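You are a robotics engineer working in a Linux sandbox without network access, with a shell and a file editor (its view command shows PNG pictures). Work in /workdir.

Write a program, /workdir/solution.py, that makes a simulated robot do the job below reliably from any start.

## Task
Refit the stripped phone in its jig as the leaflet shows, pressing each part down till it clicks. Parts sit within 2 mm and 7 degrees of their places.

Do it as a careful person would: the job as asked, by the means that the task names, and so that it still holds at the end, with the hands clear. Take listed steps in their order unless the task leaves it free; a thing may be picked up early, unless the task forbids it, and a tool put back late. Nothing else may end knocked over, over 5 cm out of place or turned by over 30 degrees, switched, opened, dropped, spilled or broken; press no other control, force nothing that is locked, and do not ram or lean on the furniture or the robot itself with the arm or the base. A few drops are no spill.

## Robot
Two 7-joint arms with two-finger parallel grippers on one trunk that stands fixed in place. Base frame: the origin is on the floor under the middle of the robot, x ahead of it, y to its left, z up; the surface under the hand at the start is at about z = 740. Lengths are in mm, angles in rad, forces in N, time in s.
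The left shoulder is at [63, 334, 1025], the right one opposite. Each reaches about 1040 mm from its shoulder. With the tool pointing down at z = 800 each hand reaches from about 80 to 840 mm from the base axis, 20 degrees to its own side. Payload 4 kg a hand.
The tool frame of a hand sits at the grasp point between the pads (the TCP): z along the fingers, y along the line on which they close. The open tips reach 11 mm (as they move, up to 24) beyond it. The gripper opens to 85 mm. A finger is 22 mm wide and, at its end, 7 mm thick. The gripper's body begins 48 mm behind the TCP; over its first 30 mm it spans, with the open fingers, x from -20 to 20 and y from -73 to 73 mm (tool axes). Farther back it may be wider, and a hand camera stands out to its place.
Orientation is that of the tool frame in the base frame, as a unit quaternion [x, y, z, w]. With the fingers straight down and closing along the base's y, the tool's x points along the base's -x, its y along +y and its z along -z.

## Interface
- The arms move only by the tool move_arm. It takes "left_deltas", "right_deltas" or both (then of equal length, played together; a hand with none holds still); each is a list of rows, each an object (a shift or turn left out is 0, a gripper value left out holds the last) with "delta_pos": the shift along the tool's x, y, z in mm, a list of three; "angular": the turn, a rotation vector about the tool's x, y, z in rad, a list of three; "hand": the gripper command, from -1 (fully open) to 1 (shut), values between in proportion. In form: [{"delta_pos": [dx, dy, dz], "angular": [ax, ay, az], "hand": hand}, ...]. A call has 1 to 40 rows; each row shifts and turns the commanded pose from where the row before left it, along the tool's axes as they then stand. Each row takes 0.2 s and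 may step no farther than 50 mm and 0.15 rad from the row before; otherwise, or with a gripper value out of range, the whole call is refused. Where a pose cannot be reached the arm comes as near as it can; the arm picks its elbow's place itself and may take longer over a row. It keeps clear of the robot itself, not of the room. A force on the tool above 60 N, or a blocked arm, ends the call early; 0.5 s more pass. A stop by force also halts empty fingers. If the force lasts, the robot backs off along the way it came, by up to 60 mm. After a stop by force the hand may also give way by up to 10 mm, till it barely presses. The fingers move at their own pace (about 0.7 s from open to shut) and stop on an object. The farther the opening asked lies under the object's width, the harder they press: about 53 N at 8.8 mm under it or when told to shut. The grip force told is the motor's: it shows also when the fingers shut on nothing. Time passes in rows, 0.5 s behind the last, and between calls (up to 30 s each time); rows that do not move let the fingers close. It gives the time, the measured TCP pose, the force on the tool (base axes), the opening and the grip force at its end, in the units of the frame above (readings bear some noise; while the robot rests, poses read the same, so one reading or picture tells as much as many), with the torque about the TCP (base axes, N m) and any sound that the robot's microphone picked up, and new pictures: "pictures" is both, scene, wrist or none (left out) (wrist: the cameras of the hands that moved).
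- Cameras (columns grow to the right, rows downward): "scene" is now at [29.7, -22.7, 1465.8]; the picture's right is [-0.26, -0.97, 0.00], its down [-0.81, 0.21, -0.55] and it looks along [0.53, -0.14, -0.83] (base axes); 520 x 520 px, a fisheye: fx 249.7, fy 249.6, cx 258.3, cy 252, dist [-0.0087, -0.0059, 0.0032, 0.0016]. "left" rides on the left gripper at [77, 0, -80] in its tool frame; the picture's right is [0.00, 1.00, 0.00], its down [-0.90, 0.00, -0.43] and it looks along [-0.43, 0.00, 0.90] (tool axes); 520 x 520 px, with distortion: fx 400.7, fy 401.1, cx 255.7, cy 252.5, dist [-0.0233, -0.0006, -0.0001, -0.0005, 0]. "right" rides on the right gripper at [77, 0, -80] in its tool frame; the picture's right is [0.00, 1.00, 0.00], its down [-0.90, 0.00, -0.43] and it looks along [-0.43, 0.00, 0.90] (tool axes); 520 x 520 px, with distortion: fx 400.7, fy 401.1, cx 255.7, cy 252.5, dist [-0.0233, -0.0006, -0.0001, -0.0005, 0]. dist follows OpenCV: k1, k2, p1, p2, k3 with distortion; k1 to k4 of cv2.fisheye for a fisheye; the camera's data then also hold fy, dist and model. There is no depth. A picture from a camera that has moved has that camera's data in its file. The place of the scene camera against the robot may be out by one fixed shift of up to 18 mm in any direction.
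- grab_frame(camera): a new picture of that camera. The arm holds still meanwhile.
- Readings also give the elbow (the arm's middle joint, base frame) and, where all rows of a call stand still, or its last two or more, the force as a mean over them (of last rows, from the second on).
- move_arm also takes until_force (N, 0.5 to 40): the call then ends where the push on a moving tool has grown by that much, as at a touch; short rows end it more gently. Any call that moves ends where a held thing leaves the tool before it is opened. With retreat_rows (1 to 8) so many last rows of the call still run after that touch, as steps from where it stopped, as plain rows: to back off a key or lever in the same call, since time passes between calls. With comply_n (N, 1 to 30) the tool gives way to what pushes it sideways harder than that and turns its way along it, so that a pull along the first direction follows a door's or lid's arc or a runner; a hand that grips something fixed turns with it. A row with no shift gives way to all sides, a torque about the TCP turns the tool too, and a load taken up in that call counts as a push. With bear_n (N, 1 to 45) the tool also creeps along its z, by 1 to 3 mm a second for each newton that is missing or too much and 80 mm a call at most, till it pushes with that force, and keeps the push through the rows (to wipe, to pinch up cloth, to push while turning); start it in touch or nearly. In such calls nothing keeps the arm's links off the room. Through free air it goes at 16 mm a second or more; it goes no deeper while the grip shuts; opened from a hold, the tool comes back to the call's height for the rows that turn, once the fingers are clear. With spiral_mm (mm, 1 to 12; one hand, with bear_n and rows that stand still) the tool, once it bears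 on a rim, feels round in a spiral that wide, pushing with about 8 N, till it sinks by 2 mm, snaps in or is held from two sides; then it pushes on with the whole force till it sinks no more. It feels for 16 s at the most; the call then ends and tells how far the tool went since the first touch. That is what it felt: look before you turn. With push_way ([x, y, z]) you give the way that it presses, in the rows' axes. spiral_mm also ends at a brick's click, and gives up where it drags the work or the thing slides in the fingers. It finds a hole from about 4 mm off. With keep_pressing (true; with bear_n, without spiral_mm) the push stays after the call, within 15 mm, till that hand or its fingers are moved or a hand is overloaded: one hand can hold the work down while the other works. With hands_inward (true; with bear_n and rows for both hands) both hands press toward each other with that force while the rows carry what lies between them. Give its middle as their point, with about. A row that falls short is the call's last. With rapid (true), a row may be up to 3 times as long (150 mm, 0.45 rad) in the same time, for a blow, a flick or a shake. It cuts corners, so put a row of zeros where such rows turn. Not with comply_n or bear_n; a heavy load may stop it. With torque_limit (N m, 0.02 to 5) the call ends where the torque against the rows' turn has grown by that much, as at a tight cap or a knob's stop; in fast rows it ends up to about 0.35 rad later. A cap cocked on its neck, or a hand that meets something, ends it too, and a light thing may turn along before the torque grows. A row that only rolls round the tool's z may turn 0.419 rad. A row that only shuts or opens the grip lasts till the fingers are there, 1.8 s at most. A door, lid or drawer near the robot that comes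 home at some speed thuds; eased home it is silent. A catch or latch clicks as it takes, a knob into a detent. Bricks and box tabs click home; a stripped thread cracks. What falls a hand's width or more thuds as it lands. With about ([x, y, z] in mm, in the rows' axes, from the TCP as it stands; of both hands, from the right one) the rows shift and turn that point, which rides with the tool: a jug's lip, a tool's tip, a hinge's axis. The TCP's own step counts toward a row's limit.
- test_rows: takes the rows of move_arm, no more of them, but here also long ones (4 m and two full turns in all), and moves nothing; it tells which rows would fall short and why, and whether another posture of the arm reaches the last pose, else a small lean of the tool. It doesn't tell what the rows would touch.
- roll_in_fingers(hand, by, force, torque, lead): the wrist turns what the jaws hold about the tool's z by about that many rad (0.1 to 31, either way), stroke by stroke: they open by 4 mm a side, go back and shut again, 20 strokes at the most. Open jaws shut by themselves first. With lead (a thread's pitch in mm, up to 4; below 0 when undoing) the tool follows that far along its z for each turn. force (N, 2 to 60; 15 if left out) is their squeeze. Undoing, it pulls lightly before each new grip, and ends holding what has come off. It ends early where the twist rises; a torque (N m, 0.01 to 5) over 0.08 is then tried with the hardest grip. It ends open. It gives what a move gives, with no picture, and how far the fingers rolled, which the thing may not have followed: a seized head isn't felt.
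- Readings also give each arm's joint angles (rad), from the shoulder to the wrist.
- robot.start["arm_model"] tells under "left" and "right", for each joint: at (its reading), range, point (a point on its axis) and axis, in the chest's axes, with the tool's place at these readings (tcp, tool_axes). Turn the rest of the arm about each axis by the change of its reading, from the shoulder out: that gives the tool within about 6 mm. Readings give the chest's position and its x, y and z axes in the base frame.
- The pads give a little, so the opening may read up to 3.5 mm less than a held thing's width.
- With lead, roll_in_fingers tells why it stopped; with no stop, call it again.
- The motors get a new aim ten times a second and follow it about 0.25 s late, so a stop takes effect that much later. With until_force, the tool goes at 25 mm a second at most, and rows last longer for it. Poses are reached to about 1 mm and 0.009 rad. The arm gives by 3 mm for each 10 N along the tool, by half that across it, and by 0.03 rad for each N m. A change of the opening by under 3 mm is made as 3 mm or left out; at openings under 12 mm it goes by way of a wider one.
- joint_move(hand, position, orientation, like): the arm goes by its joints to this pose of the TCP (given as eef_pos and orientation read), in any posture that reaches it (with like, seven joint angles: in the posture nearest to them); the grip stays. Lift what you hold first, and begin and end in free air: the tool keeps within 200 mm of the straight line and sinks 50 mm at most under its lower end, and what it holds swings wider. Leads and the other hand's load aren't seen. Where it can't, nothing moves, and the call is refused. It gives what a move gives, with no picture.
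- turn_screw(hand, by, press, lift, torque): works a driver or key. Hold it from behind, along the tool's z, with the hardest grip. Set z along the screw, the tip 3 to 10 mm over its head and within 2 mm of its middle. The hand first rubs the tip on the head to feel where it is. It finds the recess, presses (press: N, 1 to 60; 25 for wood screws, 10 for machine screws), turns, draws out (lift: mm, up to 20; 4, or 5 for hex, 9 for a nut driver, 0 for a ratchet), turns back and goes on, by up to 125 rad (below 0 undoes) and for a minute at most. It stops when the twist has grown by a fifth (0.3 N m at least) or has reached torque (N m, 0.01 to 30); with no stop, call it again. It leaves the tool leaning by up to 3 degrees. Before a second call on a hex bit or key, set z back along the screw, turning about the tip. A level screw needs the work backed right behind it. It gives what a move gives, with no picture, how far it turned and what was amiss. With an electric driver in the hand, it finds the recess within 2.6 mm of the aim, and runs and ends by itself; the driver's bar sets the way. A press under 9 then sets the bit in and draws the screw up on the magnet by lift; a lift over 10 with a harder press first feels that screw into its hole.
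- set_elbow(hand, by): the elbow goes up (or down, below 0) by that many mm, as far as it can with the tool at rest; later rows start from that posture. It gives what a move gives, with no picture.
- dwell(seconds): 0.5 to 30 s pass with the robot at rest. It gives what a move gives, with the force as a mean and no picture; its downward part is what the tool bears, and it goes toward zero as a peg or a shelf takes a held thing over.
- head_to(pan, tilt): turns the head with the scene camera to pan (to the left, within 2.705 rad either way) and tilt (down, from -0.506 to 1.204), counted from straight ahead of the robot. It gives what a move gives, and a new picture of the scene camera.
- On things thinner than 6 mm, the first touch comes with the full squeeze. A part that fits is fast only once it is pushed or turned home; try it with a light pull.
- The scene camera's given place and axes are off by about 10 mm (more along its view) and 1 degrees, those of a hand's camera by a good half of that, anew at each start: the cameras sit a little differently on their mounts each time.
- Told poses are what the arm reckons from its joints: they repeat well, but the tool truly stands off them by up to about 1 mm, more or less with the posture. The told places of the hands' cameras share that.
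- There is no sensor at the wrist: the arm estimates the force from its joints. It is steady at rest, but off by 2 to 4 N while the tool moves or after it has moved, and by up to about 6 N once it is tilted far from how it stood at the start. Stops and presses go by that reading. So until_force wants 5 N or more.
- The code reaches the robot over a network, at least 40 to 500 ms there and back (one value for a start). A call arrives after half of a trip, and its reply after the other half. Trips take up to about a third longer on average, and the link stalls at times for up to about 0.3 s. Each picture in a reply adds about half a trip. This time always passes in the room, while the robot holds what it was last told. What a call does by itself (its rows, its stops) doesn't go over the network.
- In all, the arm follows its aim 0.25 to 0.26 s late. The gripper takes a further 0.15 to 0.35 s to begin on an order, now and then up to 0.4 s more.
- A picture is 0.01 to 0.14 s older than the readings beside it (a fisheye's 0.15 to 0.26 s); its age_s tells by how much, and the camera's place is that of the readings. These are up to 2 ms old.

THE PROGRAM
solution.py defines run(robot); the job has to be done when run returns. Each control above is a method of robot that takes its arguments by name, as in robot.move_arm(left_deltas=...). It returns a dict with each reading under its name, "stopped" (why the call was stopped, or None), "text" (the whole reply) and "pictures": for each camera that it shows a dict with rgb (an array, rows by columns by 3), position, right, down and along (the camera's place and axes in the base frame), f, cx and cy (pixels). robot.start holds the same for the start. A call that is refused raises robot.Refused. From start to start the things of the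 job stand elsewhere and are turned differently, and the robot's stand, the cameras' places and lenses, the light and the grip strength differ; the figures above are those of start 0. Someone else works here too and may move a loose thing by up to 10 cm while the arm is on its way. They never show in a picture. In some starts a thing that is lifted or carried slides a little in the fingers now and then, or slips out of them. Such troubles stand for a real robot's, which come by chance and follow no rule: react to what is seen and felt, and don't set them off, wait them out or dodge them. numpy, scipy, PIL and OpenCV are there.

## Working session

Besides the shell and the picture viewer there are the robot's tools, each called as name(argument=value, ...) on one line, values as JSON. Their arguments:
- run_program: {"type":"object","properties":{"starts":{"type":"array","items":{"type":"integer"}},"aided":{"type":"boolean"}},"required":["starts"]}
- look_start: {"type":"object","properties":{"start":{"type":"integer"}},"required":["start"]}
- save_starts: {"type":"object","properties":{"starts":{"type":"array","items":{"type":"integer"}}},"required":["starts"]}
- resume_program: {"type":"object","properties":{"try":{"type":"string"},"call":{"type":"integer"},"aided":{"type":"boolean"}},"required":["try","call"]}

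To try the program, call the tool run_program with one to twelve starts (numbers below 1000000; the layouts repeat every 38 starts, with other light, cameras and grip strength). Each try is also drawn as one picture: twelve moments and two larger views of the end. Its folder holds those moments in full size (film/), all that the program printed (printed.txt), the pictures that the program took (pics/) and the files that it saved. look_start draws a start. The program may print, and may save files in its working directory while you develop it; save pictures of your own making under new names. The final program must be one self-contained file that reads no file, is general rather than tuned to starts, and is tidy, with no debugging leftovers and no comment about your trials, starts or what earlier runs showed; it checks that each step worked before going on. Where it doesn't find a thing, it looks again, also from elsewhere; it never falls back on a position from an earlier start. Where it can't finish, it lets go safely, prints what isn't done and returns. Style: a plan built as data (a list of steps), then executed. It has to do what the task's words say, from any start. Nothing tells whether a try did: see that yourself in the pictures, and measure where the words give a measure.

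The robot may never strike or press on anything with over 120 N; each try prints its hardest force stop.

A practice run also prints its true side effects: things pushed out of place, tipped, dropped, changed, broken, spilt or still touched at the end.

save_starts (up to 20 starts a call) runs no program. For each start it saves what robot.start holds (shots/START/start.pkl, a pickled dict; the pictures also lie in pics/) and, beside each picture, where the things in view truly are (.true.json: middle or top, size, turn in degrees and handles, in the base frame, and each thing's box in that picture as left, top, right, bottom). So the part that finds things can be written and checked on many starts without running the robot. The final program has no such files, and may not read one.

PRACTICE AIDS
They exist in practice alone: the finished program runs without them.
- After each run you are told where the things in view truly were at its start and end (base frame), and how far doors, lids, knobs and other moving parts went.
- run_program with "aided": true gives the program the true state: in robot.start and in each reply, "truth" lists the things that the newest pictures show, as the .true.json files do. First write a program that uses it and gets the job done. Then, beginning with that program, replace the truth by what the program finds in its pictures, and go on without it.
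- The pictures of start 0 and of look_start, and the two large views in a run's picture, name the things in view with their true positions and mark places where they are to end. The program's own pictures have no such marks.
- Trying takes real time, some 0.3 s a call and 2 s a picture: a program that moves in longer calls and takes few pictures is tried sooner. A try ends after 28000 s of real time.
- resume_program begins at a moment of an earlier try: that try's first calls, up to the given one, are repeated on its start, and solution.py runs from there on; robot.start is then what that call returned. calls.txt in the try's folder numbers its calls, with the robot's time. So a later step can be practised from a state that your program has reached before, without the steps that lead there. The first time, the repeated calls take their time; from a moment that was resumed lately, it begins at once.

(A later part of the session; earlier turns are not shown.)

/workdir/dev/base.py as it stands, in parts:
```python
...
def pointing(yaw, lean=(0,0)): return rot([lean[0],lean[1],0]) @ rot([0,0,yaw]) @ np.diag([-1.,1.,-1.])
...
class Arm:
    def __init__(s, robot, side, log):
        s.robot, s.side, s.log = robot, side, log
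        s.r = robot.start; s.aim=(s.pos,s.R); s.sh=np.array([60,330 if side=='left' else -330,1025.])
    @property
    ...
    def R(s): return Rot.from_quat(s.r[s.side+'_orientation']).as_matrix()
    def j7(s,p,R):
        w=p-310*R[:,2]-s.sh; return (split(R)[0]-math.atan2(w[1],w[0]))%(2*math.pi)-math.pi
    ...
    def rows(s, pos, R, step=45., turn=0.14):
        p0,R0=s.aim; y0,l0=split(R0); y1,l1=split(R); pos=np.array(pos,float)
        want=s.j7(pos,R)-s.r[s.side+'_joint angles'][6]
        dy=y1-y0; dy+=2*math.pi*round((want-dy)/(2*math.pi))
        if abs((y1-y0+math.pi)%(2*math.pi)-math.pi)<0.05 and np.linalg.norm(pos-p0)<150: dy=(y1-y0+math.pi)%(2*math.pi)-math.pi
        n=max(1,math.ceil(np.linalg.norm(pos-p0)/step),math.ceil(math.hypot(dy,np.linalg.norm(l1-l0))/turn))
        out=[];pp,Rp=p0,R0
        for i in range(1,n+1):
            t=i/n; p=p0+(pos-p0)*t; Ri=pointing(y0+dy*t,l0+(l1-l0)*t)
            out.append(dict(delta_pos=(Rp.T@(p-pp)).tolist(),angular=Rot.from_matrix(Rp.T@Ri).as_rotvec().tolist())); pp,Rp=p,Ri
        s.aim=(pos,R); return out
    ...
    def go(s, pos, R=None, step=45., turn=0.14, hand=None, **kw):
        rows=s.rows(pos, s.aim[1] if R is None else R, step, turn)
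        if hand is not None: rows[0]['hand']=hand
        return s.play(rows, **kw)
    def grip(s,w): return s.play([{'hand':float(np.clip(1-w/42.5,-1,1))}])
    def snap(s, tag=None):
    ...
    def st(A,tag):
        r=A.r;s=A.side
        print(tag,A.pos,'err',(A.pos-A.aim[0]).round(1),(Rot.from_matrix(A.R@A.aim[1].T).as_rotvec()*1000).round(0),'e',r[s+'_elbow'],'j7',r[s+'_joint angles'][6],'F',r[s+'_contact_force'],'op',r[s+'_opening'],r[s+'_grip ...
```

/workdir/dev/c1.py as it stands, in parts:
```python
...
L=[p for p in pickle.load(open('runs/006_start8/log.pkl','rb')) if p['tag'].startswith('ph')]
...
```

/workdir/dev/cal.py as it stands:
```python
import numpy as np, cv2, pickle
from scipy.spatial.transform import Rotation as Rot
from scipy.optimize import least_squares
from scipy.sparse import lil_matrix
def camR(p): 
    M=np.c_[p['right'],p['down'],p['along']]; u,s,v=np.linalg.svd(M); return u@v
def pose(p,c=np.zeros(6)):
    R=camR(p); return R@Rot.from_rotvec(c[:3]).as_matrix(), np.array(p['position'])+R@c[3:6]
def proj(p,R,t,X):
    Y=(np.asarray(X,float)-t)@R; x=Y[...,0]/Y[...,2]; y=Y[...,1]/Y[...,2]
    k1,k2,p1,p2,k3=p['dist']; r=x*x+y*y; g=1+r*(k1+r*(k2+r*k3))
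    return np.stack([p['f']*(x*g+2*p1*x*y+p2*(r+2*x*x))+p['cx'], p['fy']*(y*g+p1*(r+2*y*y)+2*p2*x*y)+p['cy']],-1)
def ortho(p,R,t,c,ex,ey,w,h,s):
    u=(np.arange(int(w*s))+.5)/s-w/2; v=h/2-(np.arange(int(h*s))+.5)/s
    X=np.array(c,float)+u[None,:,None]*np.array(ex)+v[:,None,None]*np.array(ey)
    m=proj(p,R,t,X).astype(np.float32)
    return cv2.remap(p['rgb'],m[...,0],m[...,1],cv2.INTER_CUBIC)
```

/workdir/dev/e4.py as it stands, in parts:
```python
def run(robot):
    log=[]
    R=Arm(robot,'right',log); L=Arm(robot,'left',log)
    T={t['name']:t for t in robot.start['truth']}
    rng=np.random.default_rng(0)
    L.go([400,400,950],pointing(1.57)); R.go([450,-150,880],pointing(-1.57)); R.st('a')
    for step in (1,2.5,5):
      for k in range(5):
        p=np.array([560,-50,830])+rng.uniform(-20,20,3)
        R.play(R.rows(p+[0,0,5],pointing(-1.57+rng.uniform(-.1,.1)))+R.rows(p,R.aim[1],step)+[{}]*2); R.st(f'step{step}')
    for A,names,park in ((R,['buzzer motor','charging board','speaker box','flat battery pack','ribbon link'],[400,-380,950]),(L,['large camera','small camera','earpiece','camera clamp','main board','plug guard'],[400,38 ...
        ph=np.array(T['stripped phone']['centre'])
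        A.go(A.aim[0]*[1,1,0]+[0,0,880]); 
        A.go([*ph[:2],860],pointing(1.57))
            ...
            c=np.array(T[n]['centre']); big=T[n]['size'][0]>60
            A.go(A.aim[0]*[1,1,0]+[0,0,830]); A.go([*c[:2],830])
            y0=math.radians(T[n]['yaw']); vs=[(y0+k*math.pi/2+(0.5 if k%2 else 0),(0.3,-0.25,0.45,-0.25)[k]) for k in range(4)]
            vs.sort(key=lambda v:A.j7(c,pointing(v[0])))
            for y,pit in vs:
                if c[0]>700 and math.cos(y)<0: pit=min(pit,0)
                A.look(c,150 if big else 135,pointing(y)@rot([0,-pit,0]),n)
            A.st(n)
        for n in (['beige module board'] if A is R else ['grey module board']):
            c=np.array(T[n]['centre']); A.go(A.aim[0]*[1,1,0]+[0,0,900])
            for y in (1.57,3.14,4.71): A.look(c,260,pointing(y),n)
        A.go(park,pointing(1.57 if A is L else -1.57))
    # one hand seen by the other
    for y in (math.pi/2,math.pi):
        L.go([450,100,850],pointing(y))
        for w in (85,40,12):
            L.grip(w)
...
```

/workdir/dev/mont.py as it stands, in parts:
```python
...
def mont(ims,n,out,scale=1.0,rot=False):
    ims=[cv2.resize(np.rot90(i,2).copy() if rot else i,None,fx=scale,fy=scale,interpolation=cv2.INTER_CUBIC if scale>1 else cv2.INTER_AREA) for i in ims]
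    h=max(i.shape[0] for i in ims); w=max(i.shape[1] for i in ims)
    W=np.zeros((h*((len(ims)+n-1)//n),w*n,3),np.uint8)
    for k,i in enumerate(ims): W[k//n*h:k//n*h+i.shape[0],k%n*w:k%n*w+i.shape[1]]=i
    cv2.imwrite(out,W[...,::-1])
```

```bash
cd /workdir; cut -c1-170 runs/007_start23/printed.txt | head -48
```

```text
STOP None ['left hand out of reach, approached as far as the arm can: row 10 (row 10: joint 6, 7 at its end (1 is at the shoulder); short by 6.0 mm and 0.122 rad)']
a [ 450.5 -150.1  880. ] err [ 0.5 -0.1  0. ] [-1.  1. -1.] e [258.1, -289.9, 1393.9] j7 0.972 F [0.3, -0.9, 1.2] op 85.3 0.0 t 5.9  []
step1 [565.  -59.1 811.3] err [-0.5  0.1 -0.3] [-3.  0. -6.] e [359.8, -217.0, 1298.0] j7 0.838 F [-0.7, -0.2, 0.7] op 85.3 0.1 t 8.7  []
step1 [572.5 -33.4 834.1] err [-0.   0.1 -0.2] [ 0.  0. -4.] e [359.9, -210.1, 1293.9] j7 0.941 F [-0.7, -0.6, 0.8] op 85.3 0.0 t 11.2  []
step1 [562.  -32.4 842.8] err [0.3 0.2 0.2] [0. 0. 1.] e [349.0, -207.0, 1304.9] j7 0.808 F [0.7, -0.4, 1.1] op 85.3 0.0 t 13.6  []
step1 [574.8 -68.8 839.2] err [ 0.5 -0.1  0. ] [-1. -1.  0.] e [354.9, -229.0, 1307.0] j7 0.895 F [-1.4, -0.6, 1.4] op 85.3 0.0 t 15.9  []
step1 [574.9 -47.8 822.2] err [0.4 0.5 0.2] [-0. -3. -1.] e [362.9, -216.0, 1294.1] j7 0.906 F [-0.6, -1.0, 1.5] op 85.3 0.1 t 18.1  []
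step2.5 [541.1 -65.3 836.5] err [-0.  -0.3 -0.3] [ 0.  0. -1.] e [340.9, -232.0, 1322.1] j7 0.93 F [-1.2, -0.9, 1.5] op 85.3 0.0 t 19.8  []
step2.5 [565.1 -54.6 850. ] err [0.5 0.1 0.1] [ 0.  0. -5.] e [352.0, -229.0, 1310.9] j7 1.0 F [-0.6, -0.5, -0.2] op 85.3 0.0 t 21.5  []
step2.5 [567.9 -44.  837.6] err [ 0.5 -0.   0.1] [-1.  1.  0.] e [355.9, -215.9, 1302.2] j7 0.892 F [-0.2, -0.2, 1.0] op 85.3 0.1 t 23.1  []
step2.5 [545.9 -40.9 831.2] err [0.5 0.2 0.2] [-1.  1. -2.] e [346.1, -214.1, 1309.8] j7 0.843 F [-0.9, -0.3, 0.8] op 85.3 0.1 t 24.8  []
step2.5 [559.6 -34.2 847.4] err [0.2 0.2 0. ] [-1.  1. -3.] e [349.0, -211.9, 1306.9] j7 0.864 F [-0.4, -0.8, 0.6] op 85.3 0.0 t 26.4  []
step5 [563.  -57.4 833.5] err [ 0.1 -0.3 -0.3] [-1.  1.  1.] e [353.9, -224.1, 1306.9] j7 0.892 F [-1.1, -0.9, 0.2] op 85.3 0.1 t 27.9  []
step5 [555.7 -34.7 819.2] err [ 0.  -0.3  0.1] [-3. -0. -6.] e [357.1, -209.9, 1297.9] j7 0.894 F [0.4, -0.6, 0.8] op 85.3 0.0 t 29.4  []
step5 [543.2 -36.8 841.7] err [-0.2 -0.1  0.2] [-1.  1. -1.] e [341.8, -213.1, 1315.0] j7 0.826 F [0.3, 0.3, 0.4] op 85.3 0.1 t 30.8  []
step5 [574.9 -67.6 823. ] err [-0.2  0.1 -0.4] [-4.  2. -0.] e [361.9, -226.0, 1299.1] j7 0.881 F [-0.1, 0.5, 2.0] op 85.3 0.1 t 32.5  []
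step5 [558.  -37.7 819. ] err [-0.   0.4 -0.2] [-4.  2.  3.] e [356.0, -207.0, 1298.0] j7 0.808 F [-1.1, -0.9, 1.4] op 85.3 0.0 t 33.9  []
skip buzzer motor
buzzer motor [ 730.5 -212.9  784.3] err [ 0.9 -0.5  0.4] [-2. -1. -0.] e [445.0, -303.9, 1191.9] j7 0.88 F [0.3, -0.1, -0.7] op 85.3 0.1 t 66.6  []
skip charging board
charging board [ 612.8 -309.5  793.4] err [ 0.7 -0.3  0.8] [ 2. -2. -1.] e [411.9, -296.0, 1253.0] j7 0.571 F [-0.4, -0.7, -0.6] op 85.3 0.0 t 84.7  []
skip speaker box
speaker box [ 530.3 -301.4  802.1] err [0.8 0.1 1.5] [ 1.  2. -1.] e [347.2, -271.9, 1327.0] j7 0.845 F [-0.2, -1.0, -0.6] op 85.3 0.1 t 101.1  []
skip flat battery pack
flat battery pack [ 628.6 -218.1  812.5] err [1.4 0.6 1.8] [-1. -0. -5.] e [395.0, -227.9, 1259.0] j7 0.864 F [0.4, 0.0, -0.2] op 85.3 0.1 t 116.8  []
skip ribbon link
ribbon link [ 685.  -264.6  811.6] err [0.8 0.1 0.9] [ 3.  3. -1.] e [426.1, -253.1, 1219.1] j7 0.995 F [0.0, -0.7, 0.8] op 85.3 0.1 t 132.6  []
STOP None ['left hand out of reach, approached as far as the arm can: row 1 (row 1: joint 6, 7 at its end (1 is at the shoulder); short by 6.0 mm and 0.07 rad)']
STOP None ['left hand out of reach, approached as far as the arm can: row 1 (row 1: joint 6, 7 at its end (1 is at the shoulder); short by 11.0 mm and 0.122 rad)']
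STOP None ['left hand out of reach, approached as far as the arm can: row 1 (row 1: joint 6, 7 at its end (1 is at the shoulder); short by 15.0 mm and 0.14 rad)']
STOP None ['left hand out of reach, approached as far as the arm can: row 1 (row 1: joint 6, 7 at its end (1 is at the shoulder); short by 26.0 mm and 0.122 rad)']
STOP None ['left hand out of reach, approached as far as the arm can: row 1 (row 1: joint 6, 7 at its end (1 is at the shoulder); short by 31.0 mm and 0.035 rad)']
STOP None ['left hand out of reach, approached as far as the arm can: row 1 (row 1: joint 6, 7 at its end (1 is at the shoulder); short by 41.0 mm and 0.0 rad)']
skip large camera
STOP None ['left hand out of reach, approached as far as the arm can: row 1 (row 1: joint 6, 7 at its end (1 is at the shoulder); short by 8.0 mm and 0.14 rad)']
STOP None ['left hand out of reach, approached as far as the arm can: row 1 (row 1: joint 6, 7 at its end (1 is at the shoulder); short by 19.0 mm and 0.122 rad)']
STOP None ['left hand out of reach, approached as far as the arm can: row 1 (row 1: joint 6, 7 at its end (1 is at the shoulder); short by 42.0 mm and 0.07 rad)']
large camera [485.9 222.  829.8] err [0. 0. 0.] [0. 0. 0.] e [445.9, 495.0, 989.1] j7 3.06 F [-0.2, -0.7, 0.2] op 85.3 0.1 t 160.6  []
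STOP None ['left hand out of reach, approached as far as the arm can: row 1 (row 1: joint 6, 7 at its end (1 is at the shoulder); short by 38.0 mm and 0.0 rad)']
skip small camera
skip small camera
STOP None ['left hand out of reach, approached as far as the arm can: row 1 (row 1: joint 6, 7 at its end (1 is at the shoulder); short by 41.0 mm and 0.122 rad)']
STOP None ['left hand out of reach, approached as far as the arm can: row 1 (row 1: joint 6, 7 at its end (1 is at the shoulder); short by 39.0 mm and 0.035 rad)']
small camera [490.5 218.6 830.9] err [0. 0. 0.] [0. 0. 0.] e [447.1, 491.9, 991.1] j7 3.061 F [-1.1, -0.6, 0.2] op 85.3 0.0 t 164.6  []
STOP None ['left hand out of reach, approached as far as the arm can: row 2 (row 2: joint 6, 7 at its end (1 is at the shoulder); short by 3.0 mm and 0.14 rad)']
STOP None ['left hand out of reach, approached as far as the arm can: row 1 (row 1: joint 6, 7 at its end (1 is at the shoulder); short by 2.0 mm and 0.122 rad)']
STOP None ['left hand out of reach, approached as far as the arm can: row 1 (row 1: joint 6, 7 at its end (1 is at the shoulder); short by 11.0 mm and 0.105 rad)']
earpiece [440.  254.6 787.3] err [ 0.  -0.3 -0.3] [-2. -0.  0.] e [360.0, 624.0, 997.9] j7 2.456 F [-1.1, -0.9, 0.7] op 85.3 0.1 t 172.6  []
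```

```bash
cd /workdir; python3 - <<'EOF'
import pickle,numpy as np
np.set_printoptions(precision=2,suppress=True,linewidth=200)
for s in range(40):
    d=pickle.load(open(f'shots/{s}/start.pkl','rb'))
    print(s,*[(np.array(d[a+'_eef_pos']).round().astype(int).tolist(),np.array(d[a+'_joint angles']).round(1).tolist()) for a in('left','right')], abs(d['left_orientation'][1]), abs(d['right_orientation'][1]))
EOF
```

```text
0 ([545, 310, 992], [0.6, 0.6, 1.1, 1.5, -0.5, 1.4, -2.7]) ([443, -122, 1043], [0.1, 0.4, -0.6, 1.5, 0.2, 1.4, 2.4]) 1.0 1.0
1 ([463, 283, 1021], [-0.4, 0.3, -0.7, 1.6, 0.2, 1.3, 2.8]) ([526, -133, 1014], [0.0, 0.6, -0.7, 1.3, 0.4, 1.4, 2.5]) 1.0 1.0
2 ([437, 141, 1050], [-0.0, 0.4, -0.7, 1.5, 0.2, 1.4, 2.5]) ([430, -163, 1096], [-0.2, 0.3, -0.8, 1.4, 0.2, 1.5, 2.5]) 1.0 1.0
3 ([316, 566, 1052], [-0.6, 0.1, 0.2, 1.7, -0.0, 1.3, -2.4]) ([430, -162, 1067], [-0.1, 0.3, -0.8, 1.5, 0.2, 1.4, 2.5]) 1.0 1.0
4 ([417, 192, 1077], [-0.0, 0.2, -0.5, 1.6, 0.1, 1.4, 2.7]) ([413, -202, 1096], [-0.5, 0.4, -1.3, 1.5, 0.4, 1.5, 2.4]) 1.0 1.0
5 ([479, 256, 993], [-0.2, 0.4, -0.5, 1.6, 0.2, 1.2, 2.8]) ([495, -224, 1014], [-0.4, 0.5, -1.0, 1.5, 0.4, 1.3, 2.5]) 1.0 1.0
6 ([429, 166, 1065], [0.1, 0.3, -0.5, 1.5, 0.1, 1.4, 2.6]) ([419, -192, 1076], [-0.4, 0.3, -1.0, 1.5, 0.3, 1.4, 2.5]) 1.0 1.0
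7 ([422, 180, 1076], [-0.1, 0.3, -0.6, 1.5, 0.2, 1.4, 2.6]) ([474, -267, 1008], [-0.7, 0.7, -1.4, 1.6, 0.7, 1.4, 2.3]) 1.0 1.0
8 ([491, 233, 1018], [-0.3, 0.5, -0.9, 1.5, 0.4, 1.3, 2.6]) ([491, -232, 1006], [-0.4, 0.6, -1.1, 1.5, 0.5, 1.4, 2.4]) 1.0 1.0
9 ([476, 261, 1046], [-0.5, 0.5, -1.0, 1.5, 0.4, 1.4, 2.6]) ([425, -177, 1089], [-0.2, 0.3, -0.8, 1.5, 0.2, 1.5, 2.5]) 1.0 1.0
10 ([421, 186, 1078], [-0.0, 0.2, -0.5, 1.5, 0.1, 1.4, 2.6]) ([486, -243, 1030], [-0.5, 0.5, -1.1, 1.5, 0.5, 1.4, 2.5]) 1.0 1.0
11 ([432, 156, 1081], [-0.2, 0.3, -0.8, 1.4, 0.3, 1.5, 2.5]) ([476, -263, 1008], [-0.5, 0.5, -1.0, 1.6, 0.4, 1.3, 2.6]) 1.0 1.0
12 ([437, 142, 1094], [0.1, 0.3, -0.5, 1.4, 0.1, 1.5, 2.5]) ([409, -209, 1081], [-0.6, 0.4, -1.3, 1.6, 0.4, 1.5, 2.4]) 1.0 1.0
13 ([426, 632, 1044], [-0.5, 0.4, 0.4, 1.4, -0.1, 1.4, -2.3]) ([507, -273, 1040], [-0.5, 0.5, -1.0, 1.4, 0.4, 1.4, 2.6]) 1.0 1.0
14 ([520, 156, 1017], [-0.1, 0.6, -0.7, 1.3, 0.4, 1.4, 2.5]) ([473, -267, 1000], [-0.5, 0.5, -1.0, 1.6, 0.4, 1.3, 2.6]) 1.0 1.0
15 ([540, 63, 1096], [0.4, 0.6, -0.4, 0.9, 0.2, 1.7, 2.5]) ([502, -375, 1026], [0.5, 0.4, 0.9, 1.5, -0.3, 1.4, -2.7]) 1.0 1.0
16 ([448, 102, 1040], [0.2, 0.4, -0.4, 1.4, 0.2, 1.4, 2.5]) ([496, -222, 1041], [-0.4, 0.6, -1.1, 1.4, 0.5, 1.5, 2.5]) 1.0 1.0
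17 ([515, 172, 997], [-0.1, 0.6, -0.7, 1.4, 0.4, 1.3, 2.5]) ([417, -196, 1073], [-0.3, 0.3, -0.9, 1.6, 0.2, 1.4, 2.6]) 1.0 1.0
18 ([444, 120, 1072], [0.2, 0.3, -0.5, 1.4, 0.2, 1.4, 2.5]) ([479, -258, 1084], [-0.6, 0.5, -1.3, 1.4, 0.5, 1.6, 2.5]) 1.0 1.0
19 ([510, 188, 996], [-0.2, 0.6, -0.9, 1.5, 0.4, 1.3, 2.5]) ([453, -300, 1039], [-0.8, 0.7, -1.5, 1.6, 0.7, 1.5, 2.4]) 1.0 1.0
20 ([413, 202, 1076], [0.0, 0.2, -0.4, 1.6, 0.1, 1.4, 2.7]) ([523, -146, 995], [-0.0, 0.6, -0.7, 1.4, 0.4, 1.3, 2.5]) 1.0 1.0
21 ([430, 162, 1066], [0.1, 0.3, -0.5, 1.5, 0.1, 1.4, 2.6]) ([434, -152, 1083], [-0.1, 0.3, -0.7, 1.4, 0.2, 1.5, 2.5]) 1.0 1.0
22 ([460, 288, 1040], [-0.7, 0.5, -1.2, 1.6, 0.5, 1.4, 2.6]) ([451, -88, 1032], [0.2, 0.4, -0.5, 1.4, 0.2, 1.3, 2.4]) 1.0 1.0
23 ([512, 181, 993], [-0.1, 0.6, -0.7, 1.4, 0.4, 1.3, 2.5]) ([439, -135, 1067], [-0.0, 0.4, -0.7, 1.4, 0.2, 1.4, 2.4]) 1.0 1.0
24 ([480, 255, 1028], [2.5, -0.8, 1.5, 1.6, 0.8, 1.6, 2.2]) ([493, -230, 1038], [-0.4, 0.6, -1.1, 1.4, 0.5, 1.4, 2.4]) 1.0 1.0
25 ([512, 183, 989], [-0.1, 0.5, -0.7, 1.5, 0.4, 1.3, 2.5]) ([503, -206, 1009], [-0.3, 0.6, -1.0, 1.5, 0.5, 1.4, 2.4]) 1.0 1.0
26 ([481, 254, 1065], [-0.1, 0.3, -0.4, 1.4, 0.1, 1.4, 2.8]) ([454, -76, 1032], [0.3, 0.4, -0.4, 1.4, 0.2, 1.3, 2.4]) 1.0 1.0
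27 ([456, 296, 1052], [-0.7, 0.5, -1.3, 1.6, 0.5, 1.4, 2.6]) ([518, -165, 1023], [-0.1, 0.6, -0.8, 1.3, 0.4, 1.4, 2.5]) 1.0 1.0
28 ([443, 126, 1046], [-0.0, 0.4, -0.8, 1.5, 0.3, 1.4, 2.4]) ([424, -176, 1089], [-0.2, 0.3, -0.8, 1.5, 0.2, 1.5, 2.5]) 1.0 1.0
29 ([492, 229, 1010], [-0.2, 0.4, -0.6, 1.5, 0.2, 1.3, 2.7]) ([497, -221, 1020], [-0.4, 0.6, -1.1, 1.5, 0.5, 1.4, 2.4]) 1.0 1.0
30 ([494, 227, 1013], [-0.2, 0.4, -0.6, 1.5, 0.2, 1.3, 2.7]) ([496, -224, 989], [-0.4, 0.6, -1.1, 1.5, 0.5, 1.3, 2.4]) 1.0 1.0
31 ([442, 125, 1072], [0.1, 0.3, -0.5, 1.4, 0.2, 1.4, 2.5]) ([504, -204, 1036], [-0.3, 0.5, -0.9, 1.4, 0.4, 1.4, 2.5]) 1.0 1.0
32 ([538, 238, 1000], [-0.4, 0.7, -1.1, 1.4, 0.6, 1.4, 2.4]) ([463, -285, 1095], [-0.7, 0.5, -1.3, 1.4, 0.5, 1.6, 2.5]) 1.0 1.0
33 ([424, 179, 1077], [-0.2, 0.3, -0.8, 1.5, 0.2, 1.4, 2.6]) ([437, -143, 1075], [-0.0, 0.3, -0.7, 1.4, 0.2, 1.4, 2.5]) 1.0 1.0
34 ([483, 247, 1047], [-0.1, 0.3, -0.4, 1.5, 0.1, 1.4, 2.8]) ([498, -218, 1032], [-0.4, 0.6, -1.1, 1.4, 0.5, 1.4, 2.4]) 1.0 1.0
35 ([453, 301, 1090], [-0.4, 0.2, -0.6, 1.5, 0.1, 1.5, 2.9]) ([448, -102, 1037], [0.1, 0.4, -0.6, 1.4, 0.2, 1.4, 2.4]) 1.0 1.0
36 ([430, 164, 1082], [-0.3, 0.4, -1.1, 1.5, 0.3, 1.5, 2.4]) ([506, -197, 1030], [-0.2, 0.5, -0.9, 1.4, 0.4, 1.4, 2.5]) 1.0 1.0
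37 ([438, 142, 1046], [0.1, 0.3, -0.4, 1.5, 0.1, 1.3, 2.6]) ([502, -209, 1013], [-0.3, 0.6, -1.0, 1.5, 0.5, 1.4, 2.5]) 1.0 1.0
38 ([501, 210, 1008], [-0.2, 0.5, -0.7, 1.5, 0.3, 1.3, 2.6]) ([445, -116, 1094], [0.1, 0.4, -0.6, 1.3, 0.2, 1.5, 2.5]) 1.0 1.0
39 ([418, 191, 1074], [-0.5, 0.4, -1.3, 1.5, 0.4, 1.5, 2.3]) ([441, -128, 1095], [0.1, 0.3, -0.6, 1.4, 0.2, 1.5, 2.5]) 1.0 1.0
```

```bash
cd /workdir; python3 - <<'EOF'
s=open('dev/base.py').read()
s=s.replace("want=s.j7(pos,R)-s.r[s.side+'_joint angles'][6]","want=s.j7(pos,R)-s.sg*s.r[s.side+'_joint angles'][6]")
s=s.replace("s.r = robot.start;","s.sg=-1 if side=='left' else 1; s.r = robot.start;")
s=s.replace("    def grip(s,w)","""    def home(s,p,R):
        p=np.array(p,float); w=p-s.sh
        s.r=s.robot.joint_move(hand=s.side,position=p.tolist(),orientation=Rot.from_matrix(R).as_quat().tolist(),like=[s.sg*math.atan2(w[1],w[0]),0.3,0,1.7,0,1.2,s.sg*s.j7(p,R)])
        s.aim=(p,R); s.st('home'); print(s.r[s.side+'_joint angles'])
    def grip(s,w)""")
open('dev/base.py','w').write(s)
s=open('dev/e4.py').read()
a=s.index("    L.go([400,400,950]"); b=s.index("        ph=np")
s=s[:a]+"""    L.home([400,330,980],pointing(-1.57)); R.home([400,-330,980],pointing(1.57))
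    for A,names,park in ((L,['large camera','earpiece','camera clamp','main board','plug guard'],[400,380,950]),(R,['small camera'],[400,-380,950])):
"""+s[b:]
s=s.replace("for n in (['beige module board'] if A is R else ['grey module board'])","for n in ([] if A is R else ['grey module board'])")
s=s.replace("            A.st(n)","            A.st(n)")
open('dev/e4.py','w').write(s)
EOF
cat dev/base.py dev/e4.py > solution.py
```

```text
(no output)
```

run_program(starts=[23], aided=true)

```text
start 23: the program ran to its end; ended at 214 s after 102 calls; force stops 0; side effects: none; picture: runs/008_start23/film.png
truly, at the start (base frame, mm): large camera middle [686.0, 171.0, 755.0], turned -89.0 degrees; small camera middle [729.0, 0.0, 743.0], turned -73.0 degrees; earpiece middle [436.0, 259.0, 742.0], turned -46.0 degrees; camera clamp middle [624.0, 275.0, 755.0], turned -89.0 degrees; main board middle [539.0, 410.0, 742.0], turned -10.0 degrees; plug guard middle [509.0, 206.0, 743.0], turned -115.0 degrees; buzzer motor middle [737.0, -195.0, 742.0], turned -113.0 degrees; charging board middle [616.0, -305.0, 747.0], turned -133.0 degrees; speaker box middle [531.0, -296.0, 755.0], turned -105.0 degrees; flat battery pack middle [626.0, -223.0, 754.0], turned -105.0 degrees; ribbon link middle [683.0, -269.0, 754.0], turned -105.0 degrees; grey module board middle [630.0, 230.0, 746.0], turned -89.0 degrees; stripped phone middle [626.0, -5.0, 762.0], turned -90.0 degrees; beige module board middle [601.0, -247.0, 746.0], turned -105.0 degrees; refit leaflet middle [906.0, 102.0, 873.0], turned -85.0 degrees
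truly, at the end (base frame, mm): large camera middle [686.0, 171.0, 755.0], turned -89.0 degrees; small camera middle [729.0, 0.0, 743.0], turned -73.0 degrees; earpiece middle [436.0, 259.0, 742.0], turned -46.0 degrees; camera clamp middle [624.0, 275.0, 755.0], turned -89.0 degrees; main board middle [539.0, 410.0, 742.0], turned -10.0 degrees; plug guard middle [509.0, 206.0, 743.0], turned -115.0 degrees; flat battery pack middle [626.0, -223.0, 754.0], turned -105.0 degrees; stripped phone middle [626.0, -5.0, 762.0], turned -90.0 degrees; grey module board middle [630.0, 230.0, 746.0], turned -89.0 degrees; beige module board middle [601.0, -247.0, 746.0], turned -105.0 degrees; refit leaflet middle [906.0, 102.0, 873.0], turned -85.0 degrees
home [400.  329.6 979.8] err [ 0.  -0.4 -0.2] [ 1.  4. -1.] e [126.1, 341.0, 1439.9] j7 -1.588 F [-0.1, -0.5, 0.3] op 85.3 0.0 t 12.6  []
[-0.086, 0.161, -0.096, 1.913, 0.019, 1.073, -1.588]
home [ 400.1 -329.8  980.3] err [0.1 0.2 0.3] [ 1.  4. -1.] e [124.9, -343.1, 1440.0] j7 -1.592 F [-0.6, 0.0, 0.1] op 85.3 0.1 t 25.1  []
[-0.11, 0.159, -0.122, 1.913, 0.019, 1.073, -1.592]
skip large camera
large camera [686.3 164.6 800.1] err [ 0.2 -0.7 -0.5] [-4.  3. -1.] e [420.1, 339.9, 1242.9] j7 -1.693 F [-0.1, -0.7, 0.0] op 85.3 0.0 t 58.0  []
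earpiece [440.2 253.8 787.1] err [ 0.2 -1.1 -0.5] [ 2. -2.  1.] e [285.0, 393.0, 1375.0] j7 -2.431 F [-0.6, -1.0, 0.8] op 85.3 0.0 t 78.0  []
camera clamp [623.6 268.  800.4] err [-0.5 -1.3 -0.2] [-2.  1. -0.] e [381.1, 516.1, 1224.3] j7 -1.997 F [-1.1, -0.3, 0.7] op 85.3 0.0 t 99.8  []
main board [544.1 408.1 787.7] err [-0.5 -0.9  0.1] [ 0. -5. -4.] e [295.1, 444.2, 1355.0] j7 -2.925 F [0.1, -1.1, 0.5] op 85.3 0.0 t 118.2  []
skip plug guard
plug guard [506.3 200.1 788.5] err [-0.3 -0.7 -0.1] [-3. -2.  3.] e [371.1, 467.1, 1273.0] j7 -1.684 F [-2.1, -1.3, 0.5] op 85.3 0.0 t 140.5  []
STOP None ['right hand out of reach, approached as far as the arm can: row 2 (row 2: joint 4 at its end (1 is at the shoulder); short by 21.0 mm and 0.0 rad)']
skip small camera
skip small camera
skip small camera
small camera [709.1 -20.8 778.9] err [ 0.2 -0.3 -0. ] [ 0.  5. -6.] e [437.9, -267.2, 1199.1] j7 0.11 F [-1.5, 0.0, 0.1] op 85.3 0.1 t 181.2  []
```

```bash
cd /workdir; cat > dev/c4.py <<'EOF'
import sys;sys.path.insert(0,'dev')
from cal import *; from mont import *
c=np.load('dev/c8.npy')
L=pickle.load(open('runs/006_start8/log.pkl','rb'))
H=[p for p in L if p['tag'].startswith('hand')]
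op=[85.1,68.1,51.3,34,21.2,13.1,8.5,5.3,0,20.7,85.1]
def tip(w): return 11+np.sqrt(57.5**2-(37-(85-w)/2)**2)-44
out=[]
for k in (0,2,4,8):
    p=H[k]; w=op[k]; R,t=pose(p,c); S=4
    im=cv2.resize(((p['rgb']/255.)**.6*255).astype(np.uint8),None,fx=S,fy=S,interpolation=cv2.INTER_CUBIC)
    for sg in(-1,1):
        for x in(-11,11):
            for y in(w/2,w/2+7):
                for z in(tip(w),tip(w)-37.5):
                    u=proj(p,R,t,p['tcp']+p['R']@[x,sg*y,z]); cv2.circle(im,tuple(((u+.5)*S).astype(int)),3,(255,0,0),-1)
    x0=int(proj(p,R,t,p['tcp']+p['R']@[0,w/2,10])[0]*S)
    out.append(im[270*S:490*S,max(0,x0-200):x0+260])
mont(out,4,'/tmp/a.png')
L=pickle.load(open('runs/008_start23/log.pkl','rb'))
mont([((p['rgb']/255.)**.6*255).astype(np.uint8) for p in L if p['tag'].startswith('hand')],3,'/tmp/b.png',1.1,True)
EOF
python3 dev/c4.py
```

```text
(no output)
```

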